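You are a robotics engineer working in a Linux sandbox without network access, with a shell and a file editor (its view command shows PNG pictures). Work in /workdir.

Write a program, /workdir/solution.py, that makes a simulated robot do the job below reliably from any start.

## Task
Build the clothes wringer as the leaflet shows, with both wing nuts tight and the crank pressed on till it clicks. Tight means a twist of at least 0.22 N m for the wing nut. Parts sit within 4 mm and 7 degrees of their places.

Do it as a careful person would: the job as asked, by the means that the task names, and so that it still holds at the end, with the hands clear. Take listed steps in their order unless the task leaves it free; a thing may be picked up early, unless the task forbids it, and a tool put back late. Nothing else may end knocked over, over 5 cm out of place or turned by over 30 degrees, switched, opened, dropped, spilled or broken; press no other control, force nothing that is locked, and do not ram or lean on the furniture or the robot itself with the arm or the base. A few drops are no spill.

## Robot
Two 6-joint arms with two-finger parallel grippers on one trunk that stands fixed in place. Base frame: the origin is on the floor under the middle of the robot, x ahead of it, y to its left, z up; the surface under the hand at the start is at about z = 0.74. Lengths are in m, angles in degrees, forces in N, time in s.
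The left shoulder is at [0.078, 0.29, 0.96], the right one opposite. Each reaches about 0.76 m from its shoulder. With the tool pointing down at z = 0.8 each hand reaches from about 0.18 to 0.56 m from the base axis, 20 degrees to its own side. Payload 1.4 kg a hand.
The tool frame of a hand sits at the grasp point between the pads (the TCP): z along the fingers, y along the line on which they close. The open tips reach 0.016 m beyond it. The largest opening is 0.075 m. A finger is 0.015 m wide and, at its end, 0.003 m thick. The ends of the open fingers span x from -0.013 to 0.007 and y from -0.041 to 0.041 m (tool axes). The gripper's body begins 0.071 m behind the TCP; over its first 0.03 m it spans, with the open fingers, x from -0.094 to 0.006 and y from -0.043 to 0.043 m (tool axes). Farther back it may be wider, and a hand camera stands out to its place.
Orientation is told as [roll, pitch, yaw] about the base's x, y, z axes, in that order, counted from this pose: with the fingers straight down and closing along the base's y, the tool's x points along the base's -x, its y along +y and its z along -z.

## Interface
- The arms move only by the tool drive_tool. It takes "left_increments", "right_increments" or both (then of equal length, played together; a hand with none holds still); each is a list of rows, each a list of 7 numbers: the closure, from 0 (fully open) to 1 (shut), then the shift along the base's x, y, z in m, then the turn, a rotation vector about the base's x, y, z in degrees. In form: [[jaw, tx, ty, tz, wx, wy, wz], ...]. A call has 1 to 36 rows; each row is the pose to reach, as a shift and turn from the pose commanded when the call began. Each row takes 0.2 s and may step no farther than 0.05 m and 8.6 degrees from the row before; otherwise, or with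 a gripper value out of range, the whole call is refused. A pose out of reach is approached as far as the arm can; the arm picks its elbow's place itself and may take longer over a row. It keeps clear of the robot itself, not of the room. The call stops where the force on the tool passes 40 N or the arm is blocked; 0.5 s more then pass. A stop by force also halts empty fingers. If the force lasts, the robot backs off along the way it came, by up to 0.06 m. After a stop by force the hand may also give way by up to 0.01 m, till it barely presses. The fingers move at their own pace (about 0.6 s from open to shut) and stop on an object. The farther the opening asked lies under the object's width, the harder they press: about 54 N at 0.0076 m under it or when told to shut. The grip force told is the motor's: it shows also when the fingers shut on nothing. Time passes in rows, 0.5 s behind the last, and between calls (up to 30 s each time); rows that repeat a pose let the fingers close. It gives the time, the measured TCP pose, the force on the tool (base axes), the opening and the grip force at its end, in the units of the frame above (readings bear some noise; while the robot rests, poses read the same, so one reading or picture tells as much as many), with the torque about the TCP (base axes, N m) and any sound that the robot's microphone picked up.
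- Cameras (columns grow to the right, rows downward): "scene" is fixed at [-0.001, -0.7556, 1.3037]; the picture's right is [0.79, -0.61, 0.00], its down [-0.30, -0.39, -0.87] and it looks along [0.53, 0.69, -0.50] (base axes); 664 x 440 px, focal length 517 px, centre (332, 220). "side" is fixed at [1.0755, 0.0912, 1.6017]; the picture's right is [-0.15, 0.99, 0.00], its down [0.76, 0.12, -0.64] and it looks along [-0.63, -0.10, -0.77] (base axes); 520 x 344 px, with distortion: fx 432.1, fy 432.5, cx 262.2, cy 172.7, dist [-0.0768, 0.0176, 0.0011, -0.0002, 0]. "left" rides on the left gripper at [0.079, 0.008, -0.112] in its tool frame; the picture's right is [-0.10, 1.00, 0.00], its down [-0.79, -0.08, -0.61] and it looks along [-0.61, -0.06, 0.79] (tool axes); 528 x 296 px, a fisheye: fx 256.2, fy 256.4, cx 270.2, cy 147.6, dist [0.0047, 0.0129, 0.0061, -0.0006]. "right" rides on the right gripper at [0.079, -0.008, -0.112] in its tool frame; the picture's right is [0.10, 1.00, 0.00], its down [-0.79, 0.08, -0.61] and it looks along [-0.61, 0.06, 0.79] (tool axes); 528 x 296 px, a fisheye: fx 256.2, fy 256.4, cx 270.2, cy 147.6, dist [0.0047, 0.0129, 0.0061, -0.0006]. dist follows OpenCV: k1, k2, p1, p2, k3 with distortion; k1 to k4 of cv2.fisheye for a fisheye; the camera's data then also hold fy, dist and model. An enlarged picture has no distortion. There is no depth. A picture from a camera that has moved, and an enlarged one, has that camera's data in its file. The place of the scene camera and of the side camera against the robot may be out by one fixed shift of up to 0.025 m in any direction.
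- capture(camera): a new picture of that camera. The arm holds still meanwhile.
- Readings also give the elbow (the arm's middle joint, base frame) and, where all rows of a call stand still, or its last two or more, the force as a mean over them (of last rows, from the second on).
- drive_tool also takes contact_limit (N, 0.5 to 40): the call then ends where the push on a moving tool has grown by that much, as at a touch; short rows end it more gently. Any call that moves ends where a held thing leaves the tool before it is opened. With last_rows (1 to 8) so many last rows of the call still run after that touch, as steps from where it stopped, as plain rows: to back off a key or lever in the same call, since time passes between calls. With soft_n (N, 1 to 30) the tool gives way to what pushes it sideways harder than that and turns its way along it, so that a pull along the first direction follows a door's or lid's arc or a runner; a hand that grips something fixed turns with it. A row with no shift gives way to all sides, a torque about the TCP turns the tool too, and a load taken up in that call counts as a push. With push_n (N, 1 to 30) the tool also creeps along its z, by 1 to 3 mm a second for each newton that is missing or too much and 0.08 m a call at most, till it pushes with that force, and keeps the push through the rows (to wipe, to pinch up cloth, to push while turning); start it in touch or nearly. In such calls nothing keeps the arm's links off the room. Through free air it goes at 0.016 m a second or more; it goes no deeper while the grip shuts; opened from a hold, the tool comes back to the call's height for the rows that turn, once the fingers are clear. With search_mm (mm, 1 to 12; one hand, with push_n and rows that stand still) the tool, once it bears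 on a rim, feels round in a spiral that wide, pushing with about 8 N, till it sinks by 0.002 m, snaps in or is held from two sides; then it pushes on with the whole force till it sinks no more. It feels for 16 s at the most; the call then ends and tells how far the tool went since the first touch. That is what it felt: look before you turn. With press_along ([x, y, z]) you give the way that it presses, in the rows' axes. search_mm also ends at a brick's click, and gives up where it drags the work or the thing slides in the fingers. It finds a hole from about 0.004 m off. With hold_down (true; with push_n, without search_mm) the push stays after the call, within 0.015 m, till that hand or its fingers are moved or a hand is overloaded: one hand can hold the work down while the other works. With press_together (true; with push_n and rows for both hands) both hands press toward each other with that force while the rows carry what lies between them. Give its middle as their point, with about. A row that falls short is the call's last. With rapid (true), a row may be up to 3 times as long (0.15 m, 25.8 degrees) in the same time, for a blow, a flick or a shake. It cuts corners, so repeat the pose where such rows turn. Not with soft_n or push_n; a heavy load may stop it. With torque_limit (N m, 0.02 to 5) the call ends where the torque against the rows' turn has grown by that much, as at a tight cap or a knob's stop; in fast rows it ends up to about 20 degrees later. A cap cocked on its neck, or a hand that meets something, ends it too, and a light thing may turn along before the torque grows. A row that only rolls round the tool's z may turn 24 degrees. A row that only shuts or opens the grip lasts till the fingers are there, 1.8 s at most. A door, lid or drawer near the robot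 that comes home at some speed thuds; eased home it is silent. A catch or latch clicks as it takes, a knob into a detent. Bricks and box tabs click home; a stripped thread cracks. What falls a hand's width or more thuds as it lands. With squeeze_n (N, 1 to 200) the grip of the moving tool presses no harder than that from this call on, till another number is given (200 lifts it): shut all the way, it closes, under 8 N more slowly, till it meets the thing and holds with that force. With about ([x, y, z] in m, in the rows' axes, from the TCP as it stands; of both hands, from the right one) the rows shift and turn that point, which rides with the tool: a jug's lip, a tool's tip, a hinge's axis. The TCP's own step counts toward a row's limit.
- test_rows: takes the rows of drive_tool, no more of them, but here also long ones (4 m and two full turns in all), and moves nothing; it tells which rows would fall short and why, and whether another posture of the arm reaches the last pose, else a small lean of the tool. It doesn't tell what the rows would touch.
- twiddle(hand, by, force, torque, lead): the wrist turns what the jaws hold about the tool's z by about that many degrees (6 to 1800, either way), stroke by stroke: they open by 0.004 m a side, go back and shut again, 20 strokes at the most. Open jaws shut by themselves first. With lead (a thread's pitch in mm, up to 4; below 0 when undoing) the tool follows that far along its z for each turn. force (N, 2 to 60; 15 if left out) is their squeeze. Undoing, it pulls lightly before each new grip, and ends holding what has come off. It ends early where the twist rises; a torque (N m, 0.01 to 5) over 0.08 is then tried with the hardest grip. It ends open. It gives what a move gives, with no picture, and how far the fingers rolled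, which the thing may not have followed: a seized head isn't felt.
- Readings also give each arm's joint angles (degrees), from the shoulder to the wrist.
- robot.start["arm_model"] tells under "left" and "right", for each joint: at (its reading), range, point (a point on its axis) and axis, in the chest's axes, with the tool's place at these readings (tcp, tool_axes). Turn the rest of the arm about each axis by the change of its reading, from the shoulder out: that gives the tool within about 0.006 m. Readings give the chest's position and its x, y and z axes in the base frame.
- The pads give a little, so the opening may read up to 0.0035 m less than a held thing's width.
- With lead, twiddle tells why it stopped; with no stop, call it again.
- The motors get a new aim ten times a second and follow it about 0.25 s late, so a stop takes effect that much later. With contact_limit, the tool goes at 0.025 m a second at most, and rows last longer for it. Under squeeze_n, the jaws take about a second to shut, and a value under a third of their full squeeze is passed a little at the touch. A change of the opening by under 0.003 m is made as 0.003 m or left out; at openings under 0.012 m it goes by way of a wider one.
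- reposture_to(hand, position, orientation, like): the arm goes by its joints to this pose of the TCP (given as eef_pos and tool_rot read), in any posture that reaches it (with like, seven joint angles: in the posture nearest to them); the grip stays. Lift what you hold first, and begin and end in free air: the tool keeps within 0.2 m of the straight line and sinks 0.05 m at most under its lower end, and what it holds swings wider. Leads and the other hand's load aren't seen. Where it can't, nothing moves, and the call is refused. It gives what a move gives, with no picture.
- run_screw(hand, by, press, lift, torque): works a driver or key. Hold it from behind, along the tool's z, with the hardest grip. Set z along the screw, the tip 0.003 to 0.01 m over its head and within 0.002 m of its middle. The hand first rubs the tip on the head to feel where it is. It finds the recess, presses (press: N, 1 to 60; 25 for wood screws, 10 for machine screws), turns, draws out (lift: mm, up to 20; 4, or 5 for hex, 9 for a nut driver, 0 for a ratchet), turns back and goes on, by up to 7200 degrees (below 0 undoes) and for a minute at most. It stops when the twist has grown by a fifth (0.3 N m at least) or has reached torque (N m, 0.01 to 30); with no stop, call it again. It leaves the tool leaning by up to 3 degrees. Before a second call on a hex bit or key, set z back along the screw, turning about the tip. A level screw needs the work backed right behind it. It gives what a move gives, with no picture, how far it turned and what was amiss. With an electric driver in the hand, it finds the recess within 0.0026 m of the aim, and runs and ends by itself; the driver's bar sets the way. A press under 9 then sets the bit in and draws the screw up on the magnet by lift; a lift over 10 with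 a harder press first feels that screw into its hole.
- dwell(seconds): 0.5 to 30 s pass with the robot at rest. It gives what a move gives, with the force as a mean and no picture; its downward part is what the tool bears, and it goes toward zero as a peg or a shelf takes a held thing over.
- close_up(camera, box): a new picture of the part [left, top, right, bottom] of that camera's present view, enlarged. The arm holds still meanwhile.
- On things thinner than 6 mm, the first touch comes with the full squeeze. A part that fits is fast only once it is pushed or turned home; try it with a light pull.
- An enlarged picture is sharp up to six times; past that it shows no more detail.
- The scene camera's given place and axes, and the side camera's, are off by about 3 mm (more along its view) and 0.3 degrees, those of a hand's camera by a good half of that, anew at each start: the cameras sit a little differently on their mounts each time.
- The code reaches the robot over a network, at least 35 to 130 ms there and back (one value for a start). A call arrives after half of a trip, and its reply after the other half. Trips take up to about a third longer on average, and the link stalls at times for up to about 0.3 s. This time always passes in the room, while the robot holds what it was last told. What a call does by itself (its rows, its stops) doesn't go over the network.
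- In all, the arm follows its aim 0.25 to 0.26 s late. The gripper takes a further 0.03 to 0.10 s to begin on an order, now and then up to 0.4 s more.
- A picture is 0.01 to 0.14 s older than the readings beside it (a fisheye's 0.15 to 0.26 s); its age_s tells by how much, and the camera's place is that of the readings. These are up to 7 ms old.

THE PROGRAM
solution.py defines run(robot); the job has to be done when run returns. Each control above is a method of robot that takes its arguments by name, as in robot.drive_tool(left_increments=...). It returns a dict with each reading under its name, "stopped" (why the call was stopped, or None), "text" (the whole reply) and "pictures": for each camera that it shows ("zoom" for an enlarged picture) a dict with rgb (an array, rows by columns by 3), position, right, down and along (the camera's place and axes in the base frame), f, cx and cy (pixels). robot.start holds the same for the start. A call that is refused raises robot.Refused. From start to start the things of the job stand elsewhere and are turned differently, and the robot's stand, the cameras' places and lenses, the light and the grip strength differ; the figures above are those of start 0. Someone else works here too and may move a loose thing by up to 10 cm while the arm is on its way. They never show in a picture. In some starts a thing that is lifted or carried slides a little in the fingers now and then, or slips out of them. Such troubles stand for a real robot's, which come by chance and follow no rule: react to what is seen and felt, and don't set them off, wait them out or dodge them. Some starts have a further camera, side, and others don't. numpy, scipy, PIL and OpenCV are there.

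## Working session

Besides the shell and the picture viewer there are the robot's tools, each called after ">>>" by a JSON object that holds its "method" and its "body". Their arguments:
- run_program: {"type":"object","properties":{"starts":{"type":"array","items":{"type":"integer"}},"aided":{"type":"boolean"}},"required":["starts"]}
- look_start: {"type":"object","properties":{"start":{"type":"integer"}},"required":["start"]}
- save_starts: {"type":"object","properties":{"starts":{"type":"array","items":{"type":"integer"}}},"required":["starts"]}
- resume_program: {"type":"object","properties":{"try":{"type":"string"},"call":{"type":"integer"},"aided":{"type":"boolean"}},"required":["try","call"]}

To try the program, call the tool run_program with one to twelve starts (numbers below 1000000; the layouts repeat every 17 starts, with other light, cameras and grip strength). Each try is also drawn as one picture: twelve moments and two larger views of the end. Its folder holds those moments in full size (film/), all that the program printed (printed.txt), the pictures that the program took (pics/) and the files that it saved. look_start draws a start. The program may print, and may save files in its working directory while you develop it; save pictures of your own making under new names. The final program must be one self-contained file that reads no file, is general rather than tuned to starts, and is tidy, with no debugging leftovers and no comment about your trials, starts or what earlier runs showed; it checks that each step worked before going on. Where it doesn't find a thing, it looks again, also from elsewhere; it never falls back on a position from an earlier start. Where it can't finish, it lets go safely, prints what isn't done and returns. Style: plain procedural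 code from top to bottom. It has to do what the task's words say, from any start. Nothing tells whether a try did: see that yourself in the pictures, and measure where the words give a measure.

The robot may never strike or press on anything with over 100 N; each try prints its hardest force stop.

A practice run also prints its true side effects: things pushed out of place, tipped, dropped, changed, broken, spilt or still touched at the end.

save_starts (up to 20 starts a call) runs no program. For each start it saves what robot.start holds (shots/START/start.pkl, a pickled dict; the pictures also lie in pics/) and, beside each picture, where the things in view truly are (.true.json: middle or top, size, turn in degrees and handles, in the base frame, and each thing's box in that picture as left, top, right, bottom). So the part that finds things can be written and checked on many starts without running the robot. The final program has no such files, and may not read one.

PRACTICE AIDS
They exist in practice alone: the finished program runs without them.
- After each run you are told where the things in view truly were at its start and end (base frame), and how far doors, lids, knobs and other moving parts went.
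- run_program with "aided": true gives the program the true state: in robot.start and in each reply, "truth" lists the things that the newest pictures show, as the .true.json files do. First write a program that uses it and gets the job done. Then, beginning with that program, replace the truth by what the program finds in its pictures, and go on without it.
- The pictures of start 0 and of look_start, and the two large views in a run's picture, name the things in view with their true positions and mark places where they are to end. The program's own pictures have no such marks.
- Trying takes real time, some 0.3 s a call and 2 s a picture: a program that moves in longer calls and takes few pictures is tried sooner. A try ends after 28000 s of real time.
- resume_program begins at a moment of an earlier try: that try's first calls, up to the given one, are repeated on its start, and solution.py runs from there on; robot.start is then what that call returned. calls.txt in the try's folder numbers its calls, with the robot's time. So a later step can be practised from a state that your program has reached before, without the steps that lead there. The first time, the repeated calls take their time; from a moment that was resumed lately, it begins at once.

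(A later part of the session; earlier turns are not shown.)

```bash
cd /workdir; cat dev/lg.sh; cat dev/build.py; ls dev; dev/lg.sh 038_start9 " fit " | head -150 | cut -c1-220
```

```text
#!/bin/bash
# lg.sh [run] [pattern to drop]
d=$(ls -d /workdir/runs/${1}* | tail -1); echo $d; grep -v -E '^\s+(~|\^|r = f|File "solution.py", line [0-9]+, in (g|run|experiment)$|globals)' $d/out.txt | grep -v -E "${2:-XXXX}" | sed -E 's/ +/ /g; s/\[ /[/g; s/ \]/]/g; s/File "solution.py", //'
import sys,glob
# usage: build.py final | [experiment.py] [resume-checkpoint]
src=''.join(open(f).read() for f in sorted(glob.glob('/workdir/src/*.py')))
args=sys.argv[1:]
if args!=['final']:
    src+=open('/workdir/dev/hook.py').read()+open('/workdir/dev/hook2.py').read()
    ck=[a for a in args if ':' in a];R=None
    if ck:
        run,n=ck[0].split(':');R=glob.glob('/workdir/runs/%s*/st/*%04d.pkl'%(run,int(n)));R=sorted(R)[-1];print(R)
    src+=f'RESUME={R!r}\n'
    for a in args:
        if a.endswith('.py'): src+=open('/workdir/dev/'+a).read()
compile(src,'solution.py','exec');open('/workdir/solution.py','w').write(src)
arm_err.py
arm_fit.py
armerr.pkl
build.py
cal_big.py
cal_board.py
cal_frame.py
cal_frame2.py
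cal_pan.py
cal_small.py
cal_spring.py
cal_spring2.py
dims.py
dims2.py
e1.py
e2.py
e3.py
e4.py
e5.py
ex.py
fake.py
fake2.py
fing.py
fing2.py
frameP.pkl
hook.py
hook2.py
kin.py
kin_.py
lg.sh
ov.py
play.py
sheet.py
sub.py
t1.py
t10.py
t11.py
t12.py
t13.py
t14.py
t15.py
t16.py
t17.py
t18.py
t19.py
t2.py
t20.py
t3.py
t4.py
t5.py
t6.py
t7.py
t8.py
t9.py
tools.py
tri.py
x1.py
x2.py
x3.py
x4.py
x5.py
x6.py
x7.py
/workdir/runs/038_start9
[37 62s] SEARCH
[41 99s] survey lacks []
[41 99s] == CK survey wall 250 cpu 120
[41 99s] TAKE r drip pan [-3.2 -239.8 21.4] w1 tilt1 yaw169 [49.6 0. 16.]
[48 119s] took 2.5 [0. -0.5 1.1] [-0.2 0. 0.]
[50 121s] INSERT r drip pan [0. 0. 12.5] h1 tilt0 yaw-129
[53 132s] M r L23 [0.8 5.3 35.5] [0.7 0.3 -0.7] v [0.9 0.9] F [-3. -2. -1.]
[56 142s] M l L23 [1. 4.3 34.9] [0.7 0.1 -0.6] v [0.4 0.4] F [-2. -2. -1.]
[57 142s] M l L23 [1. 4. 34.8] [0.6 0.1 -0.6] v [0.4 0.4] F [-2. -2. -1.]
[58 146s] settle r [0.4 -0.3 2.9] [0.1 0.2 -0.]
[60 146s] M lr L9 [0.3 -0.3 24.1] [0.1 0.3 0.] v [0.3 0.3] F [2. 0. 0.]
[63 149s] M lr L1 [-0.5 1. 13.2] [0.1 0.2 0.2] v [0.3 0.3] F [0. 0. -1.]
[67 155s] M lr L0 [-1.3 0.8 12.8] [-0.1 -0.3 0.1] v [0.3 0.3] F 
[67 155s] sits True [[-1.4, 0.7, -0.1], [-1.1, 0.7, 0.2]]
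[67 155s] ended at [-1.3 0.8 12.8] [0.44 -0.13 -179.92]
[67 155s] == CK drip pan wall 320 cpu 135
[69 168s] TAKE l bottom bearing [-226.1 4.7 16.8] w27 tilt30 yaw-157 [11. 0. 18.]
[78 181s] took 26.3 [-0.9 -0. -1.6] [0. 0.3 0.]
[80 183s] INSERT l bottom bearing [0. 126. 70.] h57 tilt30 yaw-1
[84 192s] M l L133 [-1.2 125.5 202.4] [0.2 0.1 0.2] v [0.8] F [-2. 1. -0.]
[86 200s] M r L133 [-0.5 125.7 202.7] [0.1 -0. 0.2] v [0.7] F [-1. 1. -1.]
[87 200s] M r L133 [-0.4 125.6 202.8] [-0.1 0.1 -0.] v [0.7] F [-1. 1. -1.]
[88 204s] settle l [-0.7 -0.9 1.1] [-0.1 -0. 0.2]
[90 204s] M rl L119 [-0.4 124.6 190.3] [-0.4 0. 0.1] v [0.5] F [0. 1. 0.]
[91 208s] settle l [-0.3 0.8 0.4] [-0. 0. -0.2]
[93 208s] M rl L119 [-0.2 127. 189.6] [-0.1 0. -0.3] v [0.5] F [-0. -0. 1.]
[94 211s] settle l [-0. -0.4 -2.3] [-0. -0.1 0.]
[96 211s] M rl L119 [0.1 125.6 186.6] [-0.1 -0.1 0.] v [0.4] F [0. -1. 1.]
[99 215s] M rl L105 [-0.5 126.7 176.6] [-0.1 0.1 0.2] v [0.4] F [0. -0. 2.]
[104 222s] M rl L0 [0.5 125.6 69.2] [0.2 0.1 -0.] v [0.6] F 
[104 222s] sits True [[0.5, -0.4, -0.8]]
[104 222s] ended at [0.5 125.6 69.2] [0.21 -0.33 179.97]
[104 222s] == CK bottom bearing wall 408 cpu 155
[105 231s] TAKE l bottom bearing [-98.9 -30.7 15.] w27 tilt39 yaw-129 [-11. 0. 18.]
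bottom bearing: the bottom bearing was missed by the fingers, which shut to 0 mm
[115 254s] RECOVER
[123 271s] SEARCH
[146 352s] TAKE l bottom bearing [-182.4 197.5 23.3] w27 tilt9 yaw103 [-11. 0. 3.]
bottom bearing: the bottom bearing is not where it was
[149 384s] RECOVER
[157 400s] SEARCH
[161 407s] TAKE l bottom bearing [-217.2 296.7 25.4] w27 tilt16 yaw179 [-11. 0. 14.]
bottom bearing: the bottom bearing was missed by the fingers, which shut to 0 mm
[170 449s] RECOVER
[178 460s] SEARCH
[183 468s] TAKE l bottom bearing [-254.1 239.7 11.4] w27 tilt11 yaw-130 [11. 0. 14.]
[191 486s] took 26.3 [0.1 0. 0.2] [0. 0.1 0.]
[193 487s] SETDOWN [-196.5 76.4 7.2] tilt11 yaw123
[200 510s] TAKE r bottom bearing [-196.5 76.4 17.2] w27 tilt40 yaw120 [11. 0. 18.]
[208 525s] took 26.3 [-0.3 -0. 0.4] [0. 0. 0.]
[210 527s] INSERT r bottom bearing [0. -126. 70.] h37 tilt41 yaw-0
[214 535s] M r L133 [-2.6 -125.8 198.7] [-0.8 14. -0.6] v [0.7] F [0. 0. 1.]
[217 544s] M l UNSEEN L133 [-3.1 -126.5 197.9] [-0.8 14.1 -0.6] v [0.8] F [-1. 0. 1.]
[218 544s] M l UNSEEN L133 [-3.1 -126.5 197.9] [-0.8 14.1 -0.6] v [0.9] F [-1. 0. 1.]
[219 548s] settle r [-0.1 -0.1 -0.6] [-0.1 0.3 0.]
[221 548s] M lr L119 [0.1 -127.5 192.2] [-0.3 0.3 -0.9] v [0.7] F [0. -0. 1.]
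[222 552s] settle r [-0.5 -0.4 -0.4] [-0.1 0.1 -0.1]
[224 552s] M lr L119 [-0.2 -126. 185.] [-0. 0.1 -0.1] v [0.6] F [-0. -0. 1.]
[227 556s] M lr L105 [0.7 -125.5 176.4] [-0.1 -0.2 -0.2] v [0.6] F [-2. -1. 3.]
bottom bearing: the right arm fell short of its goal
[229 562s] RECOVER
[242 594s] INSERT r bottom bearing [0. -126. 70.] h17 tilt55 yaw0
[245 598s] M r L133 [0.6 -125.2 201.5] [-1.3 0.4 0.4] v [0.9] F [0. -0. 2.]
[247 605s] M l UNSEEN L133 [0.5 -125.8 200.8] [-1.3 0.4 0.3] v [0.9] F [-0. -1. 1.]
[248 605s] M l UNSEEN L133 [0.5 -125.8 200.8] [-1.3 0.4 0.3] v [0.9] F [-0. -1. 1.]
[249 610s] settle r [0.5 0.7 0.7] [-0. 0. -0.1]
[251 610s] M lr L119 [0.7 -125.4 189.5] [-0.1 0. 0.] v [0.7] F [-0. -0. 1.]
[252 613s] settle r [0.8 -0.4 -0.6] [-0.3 0.1 0.1]
[254 613s] M lr L119 [0.8 -126.3 188.8] [-0.4 0.1 0.] v [0.6] F [0. 1. 1.]
[257 617s] M lr L105 [0.4 -126.1 174.1] [-0.3 -0. -0.1] v [0.6] F [-0. 0. 1.]
bottom bearing: the right arm fell short of its goal
[259 624s] RECOVER
[273 657s] INSERT r bottom bearing [0. -126. 70.] h17 tilt62 yaw2
[276 663s] M r L133 [-3.9 -126.2 201.] [0.6 0.8 -0.3] v [0.8] F [0. 1. 1.]
[278 670s] M l UNSEEN L133 [-4.6 -126.5 200.2] [0.6 0.9 -0.3] v [0.8] F [0. 1. 1.]
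[279 670s] M l UNSEEN L133 [-4.7 -126.5 200.2] [0.6 0.9 -0.3] v [0.9] F [0. 1. 1.]
[280 674s] settle r [-0.3 0.2 -2.7] [-0.4 0.4 -0.2]
[282 674s] M lr L119 [-0. -126.3 187.3] [-0.3 0.1 0.1] v [0.7] F [1. -0. 2.]
[285 677s] M lr L105 [1.2 -126.4 180.7] [-0.3 -0.8 -0.4] v [0.6] F [-3. 0. 4.]
bottom bearing: the right arm fell short of its goal
[287 684s] RECOVER
[297 701s] INSERT r bottom bearing [0. -126. 70.] h57 tilt65 yaw2
[302 716s] M r L133 [2.3 -122.2 202.3] [1.7 -3.6 1.2] v [0.8] F [-2. -1. 0.]
[305 725s] M l UNSEEN L133 [2.3 -125.8 202.5] [1.5 -3.7 -3.5] v [4.2] F [-1. -0. -1.]
[306 725s] M l UNSEEN L133 [1.8 -127.3 202.5] [1.5 -3.7 -4.7] v [3.6] F [-1. -0. -1.]
[307 730s] settle r [0.1 -0.3 1.7] [-0.1 -0.4 -0.1]
[309 730s] M lr L119 [5.5 -123.3 191.7] [-0.1 -0.5 0.6] v [0.7] F [0. 0. 0.]
[310 734s] settle r [0.4 0.7 0.8] [-0.1 0.1 -0.2]
[312 734s] M lr L119 [1. -125.6 189.8] [-0.2 0.1 -0.2] v [0.6] F [1. -1. 1.]
[315 738s] M lr L105 [1.5 -125.7 186.9] [-0.1 -1.3 -0.7] v [0.6] F [-10. -2. 10.]
[318 745s] settle r [0.7 0.2 -0.6] [-0.1 0. 0.2]
[320 745s] M lr L119 [0.6 -126.8 187.4] [-0.1 0.1 -0.2] v [0.6] F [1. -1. 2.]
[321 749s] settle r [1.1 0.8 0.8] [0.1 -0.4 -0.3]
[323 749s] M lr L119 [0.8 -125.7 189.7] [0. -0.4 -0.2] v [0.6] F [1. -0. 0.]
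[324 753s] settle r [1.5 0.3 1.9] [0.1 -0.3 0.]
[326 753s] M lr L119 [1.8 -126.6 189.9] [-0.2 11.5 -4.1] v [0.8] F [1. 1. 1.]
[327 758s] settle r [2.8 0.6 5.5] [0.7 -1. -0.]
[329 758s] M lr L119 [-0.2 -125.5 195.5] [0.6 -0.9 0.9] v [0.7] F [1. -1. 1.]
[330 762s] settle r [1.1 0.6 4.1] [0.2 -0.6 0.2]
[332 762s] M lr L119 [-5.5 -125.1 191.1] [-1. 3.2 5.3] v [0.6] F [4. -0. 0.]
[333 766s] settle r [-2.7 0.1 -3.9] [-0.4 0.7 0.]
[335 766s] M lr L119 [-3.1 -126.4 184.7] [-0.3 0.6 0.2] v [0.4] F [0. -1. 4.]
[338 770s] M lr L105 [-1.1 -126. 180.4] [0. -0.3 0.2] v [0.4] F [-0. -1. 3.]
[343 776s] M lr L0 [0.1 -126.4 69.5] [-0.4 -0.8 -1.2] v [0.5] F 
[343 776s] sits True [[0.1, -0.4, -0.5]]
[343 776s] ended at [0.1 -126.4 69.5] [-1.21 0.57 178.76]
[343 776s] == CK bottom bearing wall 1321 cpu 350
[344 787s] TAKE l grey roller [-7.9 220.3 29.4] w44 tilt19 yaw-53 [-1. -20. -3.9]
[352 803s] took 42.8 [0. -0.3 0.1] [0.2 0. -0.]
[354 805s] INSERT l grey roller [0. 0. 89.2] h1 tilt61 yaw-6
[358 813s] M l NOFRAME L126 [-1.7 -0.4 222.2] [-0.4 0.3 -0.1] v [1.4 1.4] F [0. -0. -4.]
[360 820s] M r NOFRAME L126 [-1.1 -3. 220.4] [-0.2 0.1 -0.3] v [1. 1.] F [0. -0. -3.]
[362 820s] M r L126 [-2.8 -0.4 219.9] [-0.1 0.3 -0.4] v [0.5 0.3] F [0. -0. -3.]
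[363 825s] settle l [0.7 2.8 2.3] [0.1 0.2 0.4]
[366 825s] M rl L112 [0.7 3.1 203.1] [0.1 0. 0.4] v [0.5 0.3] F [-1. -1. -4.]
[367 831s] settle l [0.6 0.9 0.2] [-0. 0.2 0.2]
[370 831s] M rl L112 [0.5 0.8 201.5] [-0. 0.1 0.3] v [0.5 0.3] F [-1. 1. -3.]
[374 836s] M rl L98 [1. -0.8 193.3] [-1.2 -0.3 0.5] v [0.4 0.3] F [-1. -0. -3.]
[378 840s] M rl L98 [0.7 -0.7 192.7] [-1.2 -0.3 0.6] v [0.4 0.3] F [-0. -1. -3.]
[381 848s] settle l [-1.2 0.8 8.5] [0. -0.1 0.2]
[384 848s] M rl L112 [-2.9 2.3 209.6] [0.1 -0.2 0.2] v [0.4 0.3] F [-0. -0. -3.]
[388 855s] M rl L98 [-2. 2.3 187.9] [0.2 -0.4 0.2] v [0.4 0.3] F [1. 0. -2.]
grey roller: the left arm fell short of its goal
[390 860s] RECOVER
[397 872s] INSERT l grey roller [0. 0. 89.2] h1 tilt31 yaw-16
grey roller: the left arm fell short of its goal
[400 878s] RECOVER
[407 886s] INSERT l grey roller [0. 0. 89.2] h1 tilt60 yaw-9
[411 893s] M l NOFRAME L126 [2.7 -2.9 223.4] [0.8 -4.1 -0.5] v [1.5 1.5] F [1. -1. -6.]
[413 900s] M r NOFRAME L126 [3. -3.4 223.] [0.8 -4.2 -0.6] v [1.1 1.1] F [1. -3. -5.]
[415 900s] M r L126 [3.3 -4.3 222.7] [0.8 -4.2 -0.7] v [0.4 0.4] F [1. -3. -5.]
[416 905s] settle l [4.9 -0.7 16.4] [0.6 -4.3 0.2]
[419 905s] M rl L112 [4.2 -1.1 217.8] [0.3 -4.4 0.5] v [0.5 0.5] F [-1. -0. -4.]
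[420 910s] settle l [5.2 -0.3 12.6] [0.1 -3.5 0.5]
[423 910s] M rl L112 [5.9 -0.2 212.9] [-0. -3.7 0.4] v [0.5 0.4] F [-1. 2. -4.]
[424 914s] settle l [4.9 -0.9 11.4] [0.1 -2.8 0.5]
[427 914s] M rl L112 [4.6 -1.3 212.3] [-0.1 -2.9 0.5] v [0.5 0.4] F [0. 0. -3.]
[428 919s] settle l [3.7 -1. 5.4] [0. -1.9 0.4]
[431 919s] M rl L112 [3.4 -1.3 207.1] [-0.1 -2.2 0.4] v [0.5 0.4] F [0. -1. -3.]
[432 924s] settle l [2.3 -1.1 3.6] [-0.5 -1.1 0.4]
[435 924s] M rl L112 [1.8 -1.6 204.8] [-0.6 -1.3 0.4] v [0.4 0.4] F [-1. 0. -4.]
[436 929s] settle l [1. -0.7 3.1] [-0.2 -0.4 0.3]
[439 929s] M rl L112 [0.9 -0.8 204.5] [-0.2 -0.6 0.3] v [0.4 0.4] F [-1. -1. -4.]
[443 934s] M rl L98 [-4.3 -2. 193.6] [-1.7 -1.3 -3.4] v [0.6 0.6] F [-1. 0. -3.]
[447 938s] M rl L98 [3.4 -4.3 191.9] [-2.1 -1.8 0.3] v [0.4 0.4] F [0. 0. -3.]
[450 946s] settle l [-2.2 2.3 3.9] [0.5 -0.1 -0.2]
[453 946s] M rl L112 [-3.3 3.7 204.8] [0.5 -0.5 -0.4] v [0.3 0.3] F [0. -1. -4.]
[454 950s] settle l [-0.1 0.9 3.5] [-0.1 -0.2 0.]
[457 950s] M rl L112 [-1.2 2.6 204.9] [-0.2 -0.5 -0.] v [0.3 0.3] F [-1. 2. -4.]
```

```bash
cd /workdir; ls runs/038_start9 runs/038_start9/film | head -40; sed -n 100,125p runs/038_start9/calls.txt | cut -c1-400; dev/lg.sh 038_start9 | sed -n '/\[105 /,/\[123 /p' | cut -c1-200; cat dev/hook.py dev/hook2.py
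```

```text
runs/038_start9:
calls.txt
film
film.png
out.txt
ov
pics
printed.txt
sag.txt
solution.py
st

runs/038_start9/film:
00_0s.png
01_26s.png
02_54s.png
03_140s.png
04_188s.png
05_240s.png
06_310s.png
07_402s.png
08_515s.png
09_716s.png
10_881s.png
11_1055s.png
100 219.4 s drive_tool
101 220.5 s drive_tool
102 222.4 s drive_tool
103 222.5 s close_up
104 223.2 s close_up
105 230.6 s drive_tool
106 231.6 s drive_tool
107 239.7 s drive_tool
108 239.8 s close_up
109 241.7 s drive_tool
110 241.8 s close_up
111 243.8 s drive_tool
112 245.3 s drive_tool
113 246.5 s drive_tool
114 252.1 s drive_tool
115 254.5 s drive_tool
116 255.5 s drive_tool
117 261.1 s drive_tool
118 262.8 s drive_tool
119 263.9 s drive_tool
120 264.9 s drive_tool
121 266.4 s drive_tool
122 271.0 s drive_tool
123 271.1 s close_up
124 275.4 s drive_tool
125 279.1 s drive_tool
[105 231s] TAKE l bottom bearing [-98.9 -30.7 15.] w27 tilt39 yaw-129 [-11. 0. 18.]
[108 240s] fit l bottom bearing 0.71 n281 x1 e81 [1.7 3.5 -1.9] [-0.9 0.3 0.1]
[110 242s] fit l bottom bearing 0.73 n260 x2 e80 [0.4 1.2 0.4] [0.9 -0.1 -0.3]
bottom bearing: the bottom bearing was missed by the fingers, which shut to 0 mm
[115 254s] RECOVER
[123 271s] fit l frame 0.69 n127 x5 e33 [1.3 -2.7 3.6] [-0.4 0.1 0.1]


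# ================= DEV HOOK (not part of the final program)
import sys, os, pickle, time, io, json, traceback
np.set_printoptions(suppress=True, precision=2, linewidth=200)
DEV = SimpleNamespace(calls=0, t=0.0, n=0, pending=None, truth={}, t0=time.time(), quiet=False)
_NAMED = {id(m): k for k, m in {**MODELS, 'FRAME': FRAME, 'HAND': HAND, 'CAMERA': CAMERA, 'STAND': STAND, 'WRIST': WRIST, 'FOREARM': FOREARM, 'LEAFLET': LEAFLET, 'F1': FINGERS[1], 'F-1': FINGERS[-1]}.items()}
_BYNAME = {**MODELS, 'FRAME': FRAME, 'HAND': HAND, 'CAMERA': CAMERA, 'STAND': STAND, 'WRIST': WRIST, 'FOREARM': FOREARM, 'LEAFLET': LEAFLET, 'F1': FINGERS[1], 'F-1': FINGERS[-1]}
class _P(pickle.Pickler):
    def persistent_id(self, o):
        if isinstance(o, Proxy): return 'robot'
        if isinstance(o, np.ndarray) and o.ndim == 3 and o.dtype == np.float32: return 'none'
        if isinstance(o, np.ndarray) and o.shape == (296, 528, 3): return 'lens'
        return _NAMED.get(id(o))
class _U(pickle.Unpickler):
    def persistent_load(self, k): return np.zeros((296, 528, 3), np.uint8) if k == 'lens' else _BYNAME.get(k)
def dump(o, f):
    with open(f, 'wb') as h: _P(h).dump(o)
def undump(f): return _U(open(f, 'rb')).load()
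def restore(f):
    d = undump(f); vars(cell).clear(); vars(cell).update(d['cell'])
    for a in cell.arms: vars(a).setdefault('tried', []); vars(a).setdefault('thrusts', []); vars(a).setdefault('sent', a.command)
    for t in cell.things: vars(t).setdefault('borne', 0.0); vars(t).setdefault('spins', np.zeros(12))
    vars(cell).setdefault('sounds', '')
    vars(cell).setdefault('last_seen', np.array([.35, 0, .76]))
    for v in d.get('views', []):
        v.tones = cv2.GaussianBlur(np.log(v.rgb.astype(np.float32) + 25), (0, 0), 0.7); v.responses = {}
    return d
def fresh_seats():
    old = cell.seats; cell.seats = leaflet_seats()
    for a, b in zip(old, cell.seats): vars(b).update({k: v for k, v in vars(a).items() if k in ('part', 'done', 'goal', 'height', 'aside')})
def log(*a): print(f'[{DEV.calls} {DEV.t:.0f}s]', *a)
def mm(v): return np.round(np.asarray(v) * 1e3, 1)
def rel(a, b):
    s, w = difference(a, b); return f'{mm(s)} {np.round(w, 1)}'
class Proxy:
    def __init__(s, r): s.r = r; s.start = r.start; s.Refused = r.Refused
    def __getattr__(s, name):
        def f(**k):
            r = getattr(s.r, name)(**k); DEV.calls += 1; DEV.t = r.get('time_s', DEV.t); DEV.reply = r
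            if r.get('truth'): DEV.truth = r['truth']
            if r.get('stopped'): log('STOPPED', r['stopped'])
            for line in r.get('text', '').split('\n'):
                if any(w in line.lower() for w in ('sound', 'heard', 'click', 'thud', 'crack', 'out of reach')): log('SOUND', line[:200])
            return r
        return f
def draw(view, bodies, text=''):
    im = view.rgb[:, :, ::-1].copy()
    for k, (m, p) in enumerate(bodies):
        i = visible_edges(view, m, p, [b for j, b in enumerate(bodies) if j != k], most=700)
        for u, v in project(view, apply(p, m.points[i])): cv2.circle(im, (int(u * 16), int(v * 16)), 10, ((0, 255, 255), (255, 0, 255), (255, 255, 0), (0, 255, 0))[k % 4], -1, cv2.LINE_AA, 4)
    cv2.putText(im, text, (3, im.shape[0] - 6), 0, .5, (0, 0, 255), 1)
    return im
def flush_view():
    if DEV.pending is not None:
        n, view = DEV.pending; DEV.pending = None
        cv2.imwrite(f'ov/{n:04d}.jpg', draw(view, bodies_of(cell.things), f'{n} {view.arm.name}'), [1, 88])
def _wrap(name, before=None, after=None):
    if name not in globals(): return
    f = globals()[name]
    def g(*a, **k):
        if before: before(*a, **k)
        r = f(*a, **k)
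        if after: after(r, *a, **k)
        return r
    globals()[name] = g
def _snapped(view, *a, **k):
    DEV.pending = (DEV.calls, view); dump(dict(cell=vars(cell), views=[view]), f'st/{DEV.calls:04d}.pkl')
def _fitted(fit, view, thing, *a, **k):
    if not DEV.quiet: log(' fit', view.arm.name[0], thing.kind, f'{fit.score:.2f} n{fit.count:.0f} x{fit.twist @ fit.weight @ fit.twist:.0f} e{fit.evidence:.0f}' + ('' if fit.doubt is cell.doubt else ' BOLD'), mm(fit.twist[:3]), np.round(np.degrees(fit.twist[3:]), 1))
def checkpoint(tag):
    flush_view(); dump(dict(cell=vars(cell), calls=DEV.calls), f'st/ck{DEV.calls:04d}.pkl'); log('== CK', tag, f'wall {time.time() - DEV.t0:.0f} cpu {time.process_time():.0f}')
def hooks():
    _wrap('snap', lambda *a, **k: flush_view(), _snapped)
    _wrap('drive', lambda *a, **k: flush_view())
    _wrap('fit_in', None, _fitted)
    _wrap('settle', None, lambda r, arm, target, *a, **k: log(' settle', arm.name[0], rel(true_pose(arm), target)))
    if 'more_hooks' in globals(): more_hooks()
_run = globals().get('run')
def run(robot):
    sys.stdout = open('out.txt', 'w', buffering=1); os.makedirs('ov', exist_ok=True); os.makedirs('st', exist_ok=True)
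    hooks(); robot = Proxy(robot)
    try:
        if RESUME:
            d = restore(RESUME); cell.robot = robot; fresh_seats(); DEV.calls = d.get('calls') or int(RESUME[-8:-4])
        globals().get('experiment', _run)(robot)
    except Exception:
        traceback.print_exc(file=sys.stdout)
    flush_view(); log('END', f'wall {time.time() - DEV.t0:.0f} cpu {time.process_time():.0f}')
def say(T):
    z=T[:3,2];return f'tilt{np.degrees(np.arccos(-z[2])):.0f} yaw{np.degrees(np.arctan2(z[1],z[0])):.0f}'
def inF(T): return mm(apply(inverse(cell.frame.pose),T if T.shape==(3,) else T[:3,3]))
def tilt_of(thing,seat):
    return np.round(min((difference(inverse(cell.frame.pose)@place_of(thing),seat.place@y)[1] for y in symmetries(thing.kind)),key=np.linalg.norm),1)
def vs_truth(thing):
    T=DEV.truth if isinstance(DEV.truth,list) else DEV.truth.get('things',[])
    C=[np.array(t['centre']) for t in T if t['name'].split()[-1]==thing.kind.split()[-1]];F=[np.array(t['centre']) for t in T if 'frame' in t['name']]
    if F: DEV.F=F[0]
    if not C or not hasattr(DEV,'F'): return ''
    m=middle_of(thing)-middle_of(cell.frame)+DEV.F;return 'err'+str(mm(min((m-c for c in C),key=np.linalg.norm)))
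def more_hooks():
    _wrap('take',lambda arm,thing,grip:log('TAKE',arm.name[0],thing.kind,inF(middle_of(thing)),f'w{grip.widths[0]*1e3:.0f}',say(place_of(thing)@grip.poses[0]),mm(apply(grip.poses[0],PAD_SPOT))),
          lambda r,arm,thing,grip:log(' took',f'{arm.width*1e3:.1f}',vs_truth(thing),rel(inverse(thing.pose),grip.poses[0])))
    _wrap('set_down',lambda arm,thing,place:log('SETDOWN',inF(place),say(place@inverse(thing.pose))))
    _wrap('pass_on',lambda arm,thing,place,grip:log('PASS',mm(place[:3,3]),difference(place,np.eye(4))[1],say(place@inverse(thing.pose))))
    _wrap('insert',lambda arm,thing,seat:log('INSERT',arm.name[0],thing.kind,mm(seat.place[:3,3]),f'h{seat.height*1e3:.0f}',say(cell.frame.pose@seat.goal@inverse(thing.pose))),
          lambda r,arm,thing,seat,*a:log(' ended at',mm(thing.pose[:3,3]),difference(thing.pose,np.eye(4))[1]))
    _wrap('measure',None,lambda r,cams,thing,seat,level,*a:cams and log(' M',''.join(c.name[0] for c in cams),'' if thing.kind in r else 'UNSEEN','' if 'frame' in r else 'NOFRAME',f'L{level*1e3:.0f}',inF(place_of(thing)),tilt_of(thing,seat),'v',np.round([vagueness(seat,doubt_against_frame(thing,p)) for p in site_points(seat,level)],1),vs_truth(thing),'F',np.round(thing.holder.force) if thing.holder in cell.arms else ''))
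    _wrap('survey',None,lambda r:(log('survey lacks',[k for k in SMALL_PARTS+LARGE_PARTS+('parts board',) if lacking(k)]),checkpoint('survey')))
    _wrap('fill',None,lambda r,seat:checkpoint(seat.kind))
    _wrap('swing',None,lambda r,arm,nut,h,**k:arm.opening==0 and log('  swing',round(h),round(heading_of(arm),1),mm(arm.width),arm.force,arm.torque))
    _wrap('stroke',lambda arm,nut,end:log(' STROKE',mm(nut.pose[:3,3]),round(yaw_of(place_of(nut))),rel(true_pose(arm),swing_pose(nut,heading_of(arm))),round(heading_of(arm))))
    _wrap('sits',None,lambda r,seat,cams:log(' sits',r,mm(offsets(seat.part,seat,0)).tolist()))
    _wrap('push',None,lambda r,arm,f:log('  push',arm.name[0],np.round(np.linalg.norm(f)),inF(apply(true_pose(arm),FINGERTIPS)),arm.force))
    _wrap('touch',None,lambda r,arm,*a:log('TOUCH',arm.name[0],say(true_pose(arm)),inF(apply(true_pose(arm),FINGERTIPS))))
    for name in ('search','recover','put_away','find_shaft'): _wrap(name,lambda *a,name=name:log(name.upper()))
    _wrap('drive',None,_driven)
    _wrap('route',None,lambda r,arm,goal,worst=0:r is None and worst>1000 and dump(dict(cell=vars(cell),goal=goal,arm=arm),('st' if os.path.isdir('st') else '/tmp')+f'/noway{DEV.calls:04d}.pkl'))
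    _wrap('start_thread',None,lambda r,arm,*a:log(' caught',r,arm.force,arm.torque))
def _driven(r,arm,commands,*a,**k):
    if os.path.isdir('st') and not r:
        caller=[f.name for f in traceback.extract_stack(limit=7) if f.name in('settle','follow')]
        if caller and len(commands)>2:
            with open('sag.txt','a') as h: print(caller[-1],arm.side,sum(t.borne for t in held_by(arm)),*np.round(np.r_[arm.joints,joints_for(arm,arm.command),arm.play,arm.sag],3),file=h)
```

```bash
cd /workdir; cat dev/ov.py; python3 - <<'E'
import cv2,numpy as np
a=[cv2.imread(f'runs/038_start9/film/{n}') for n in ('04_188s.png','05_240s.png','06_310s.png','07_402s.png')]
print([x.shape for x in a])
cv2.imwrite('v/s.png',np.vstack([np.hstack(a[:2]),np.hstack(a[2:])]))
E
```

```text
# ov.py RUN ncols scale n n1-n2 ... (prefix r: raw picture; f: film) -> v/s.png
import sys;sys.path.insert(0,'/workdir/dev')
from tools import *
d=rundir(sys.argv[1] if sys.argv[1]!='last' else '');nc=int(sys.argv[2]);sc=float(sys.argv[3]);ims=[];G=None
have=sorted(int(os.path.basename(f)[:4]) for f in glob.glob(d+'/ov/*.jpg'))
for a in sys.argv[4:]:
    if a[0]=='f': ims.append(cv2.imread(sorted(glob.glob(d+'/film/*'))[int(a[1:])]));continue
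    raw=a[0]=='r';a=a.lstrip('r');lo,hi=(map(int,a.split('-')) if '-' in a else (int(a),int(a)))
    for n in have:
        if lo<=n<=hi:
            if raw:
                G=G or everything();im=G['undump'](d+'/st/%04d.pkl'%n)['views'][0].rgb[:,:,::-1].copy();cv2.putText(im,str(n),(3,14),0,.5,(0,0,255),1)
            else: im=cv2.imread(d+'/ov/%04d.jpg'%n)
            ims.append(im)
tile([cv2.resize(i,None,fx=sc,fy=sc,interpolation=cv2.INTER_AREA if sc<1 else cv2.INTER_CUBIC) for i in ims],nc)
[(400, 640, 3), (400, 640, 3), (400, 640, 3), (400, 640, 3)]
```

View /workdir/v/s.png

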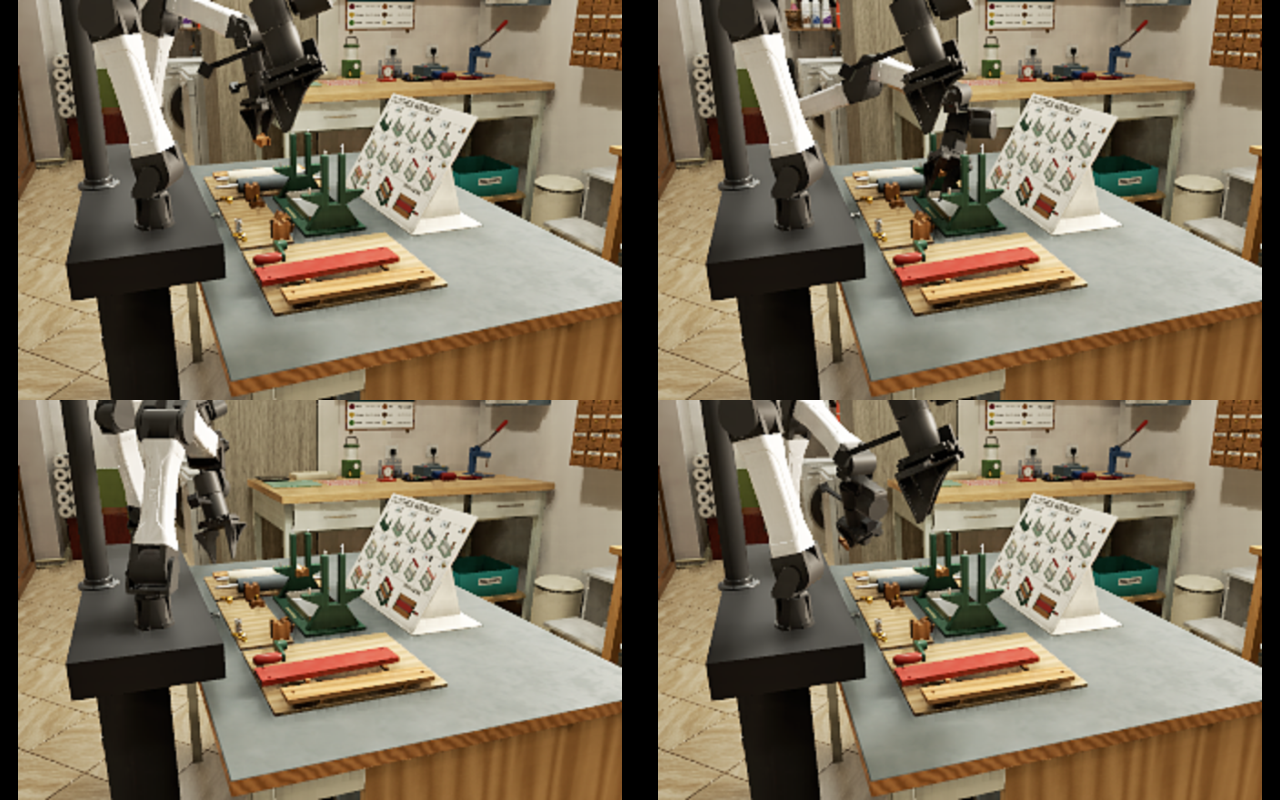

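```bash
cd /workdir; ls runs/038_start9/ov | tr '\n' ' ' | cut -c1-900; echo; dev/lg.sh 038_start9 | sed -n '/\[123 /,/\[193 /p' | cut -c1-160; python3 dev/ov.py 038_start9 4 0.75 r110 r123-186
```

```text
0005.jpg 0007.jpg 0009.jpg 0012.jpg 0014.jpg 0017.jpg 0021.jpg 0023.jpg 0025.jpg 0027.jpg 0030.jpg 0032.jpg 0034.jpg 0036.jpg 0039.jpg 0041.jpg 0044.jpg 0046.jpg 0050.jpg 0052.jpg 0053.jpg 0056.jpg 0057.jpg 0059.jpg 0060.jpg 0062.jpg 0063.jpg 0066.jpg 0067.jpg 0073.jpg 0075.jpg 0080.jpg 0083.jpg 0084.jpg 0086.jpg 0087.jpg 0089.jpg 0090.jpg 0092.jpg 0093.jpg 0095.jpg 0096.jpg 0098.jpg 0099.jpg 0103.jpg 0104.jpg 0108.jpg 0110.jpg 0123.jpg 0126.jpg 0128.jpg 0130.jpg 0132.jpg 0134.jpg 0136.jpg 0140.jpg 0142.jpg 0144.jpg 0146.jpg 0149.jpg 0157.jpg 0159.jpg 0161.jpg 0164.jpg 0166.jpg 0178.jpg 0181.jpg 0183.jpg 0186.jpg 0188.jpg 0193.jpg 0196.jpg 0204.jpg 0206.jpg 0210.jpg 0213.jpg 0214.jpg 0217.jpg 0218.jpg 0220.jpg 0221.jpg 0223.jpg 0224.jpg 0226.jpg 0227.jpg 0234.jpg 0236.jpg 0238.jpg 0242.jpg 0244.jpg 0245.jpg 0247.jpg 0248.jpg 0250.jpg 0251.jpg 0253.jpg 0254.jpg 0256.jpg 0257.jpg 0264.jpg 

[123 271s] fit l frame 0.69 n127 x5 e33 [1.3 -2.7 3.6] [-0.4 0.1 0.1]
[123 271s] SEARCH
[126 279s] fit r frame 0.64 n200 x2 e44 [-1.5 -2.3 -1.2] [0. 0. -0.1]
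[128 282s] fit r frame 0.73 n143 x3 e43 [1.2 1.7 1.2] [0. 0.2 -0.1]
[130 293s] fit r frame 0.69 n150 x4 e39 [-0.7 0.4 -0.4] [-0.2 0.6 -0.3]
[132 296s] fit r frame 0.70 n181 x1 e50 [1. 0.7 -0.7] [0.1 -0. 0.1]
[134 310s] fit r frame 0.68 n90 x2 e23 [0.5 -1. 2.1] [-0. -0.4 0.]
[136 314s] fit r frame 0.70 n111 x4 e29 [0.3 1. -1.9] [-0.3 0.1 0.6]
[140 331s] fit l frame 0.61 n239 x2 e44 [-0.8 1.9 -1.2] [0.4 -0. -0.2]
[140 331s] fit l frame 0.61 n239 x1 e44 BOLD [-0.9 1.7 -1.1] [0.3 0. -0.1]
[142 337s] fit l frame 0.58 n164 x2 e25 [0.1 -0.1 0.7] [0. -0.1 0.4]
[142 337s] fit l frame 0.58 n165 x0 e26 BOLD [-0. -0. 0.9] [0. -0. 0.4]
[144 350s] fit l frame 0.73 n84 x0 e26 [-0.7 -0.4 -0.1] [0.1 -0.1 0.1]
[146 352s] fit l frame 0.70 n90 x2 e25 [-2. -0.2 1.8] [0.2 0.2 -0.2]
[146 352s] TAKE l bottom bearing [-182.4 197.5 23.3] w27 tilt9 yaw103 [-11. 0. 3.]
[149 384s] fit l bottom bearing 0.41 n228 x8 e-5 [6.1 9. -0.8] [4. 2.3 0.6]
[149 384s] fit l bottom bearing 0.39 n221 x2 e-8 BOLD [3.5 7.4 5.8] [2.5 1. 0.6]
bottom bearing: the bottom bearing is not where it was
[149 384s] RECOVER
[157 400s] fit l frame 0.68 n125 x1 e33 [0.4 0.2 -1.1] [0. 0.2 0.2]
[157 400s] SEARCH
[159 402s] fit l frame 0.69 n193 x1 e51 [-1.5 0.1 -0.6] [0.1 0. -0.1]
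[161 407s] fit l frame 0.75 n98 x4 e31 [2.3 -0.8 3.2] [-0.6 -0.2 0.6]
[161 407s] TAKE l bottom bearing [-217.2 296.7 25.4] w27 tilt16 yaw179 [-11. 0. 14.]
[164 440s] fit l bottom bearing 0.56 n149 x7 e19 [7.3 -3.1 6.6] [-0.2 -3.1 -0.4]
[164 440s] fit l bottom bearing 0.44 n116 x11 e-1 BOLD [22.2 -3.1 10.1] [0.9 0.4 0.3]
[166 442s] fit l bottom bearing 0.43 n157 x9 e-2 [-1.2 1. 1.1] [3.1 -1.5 -0.2]
[166 442s] fit l bottom bearing 0.54 n155 x1 e19 BOLD [-6.7 0. -0.4] [-4.7 -3.6 -1.2]
bottom bearing: the bottom bearing was missed by the fingers, which shut to 0 mm
[170 449s] RECOVER
[178 460s] fit l frame 0.74 n138 x1 e43 [0.6 0.7 -0.5] [-0.1 0.2 0.2]
[178 460s] SEARCH
[181 464s] fit l frame 0.00 n0 x0 e-0 [0. 0. 0.] [0. 0. 0.]
[183 468s] fit l frame 0.68 n33 x1 e8 [1.5 0.6 0.9] [0. -0. -0.1]
[183 468s] TAKE l bottom bearing [-254.1 239.7 11.4] w27 tilt11 yaw-130 [11. 0. 14.]
[186 478s] fit l bottom bearing 0.53 n257 x0 e29 [1.8 -1.2 1.1] [0.3 0.6 -0.4]
[186 478s] fit l bottom bearing 0.52 n258 x0 e27 BOLD [1.9 -1.2 0.9] [0.3 0.7 -0.5]
[188 481s] fit l bottom bearing 0.53 n211 x0 e23 [0.1 -0.1 -0.1] [0.3 -0. 0.]
[188 481s] fit l bottom bearing 0.53 n211 x0 e23 BOLD [0.1 -0.1 -0.1] [0.4 -0. 0.]
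[191 486s] took 26.3 [0.1 0. 0.2] [0. 0.1 0.]
[193 487s] fit l bottom bearing 0.53 n191 x5 e20 [0.8 0.8 -3.1] [0.7 0.2 -0.4]
```

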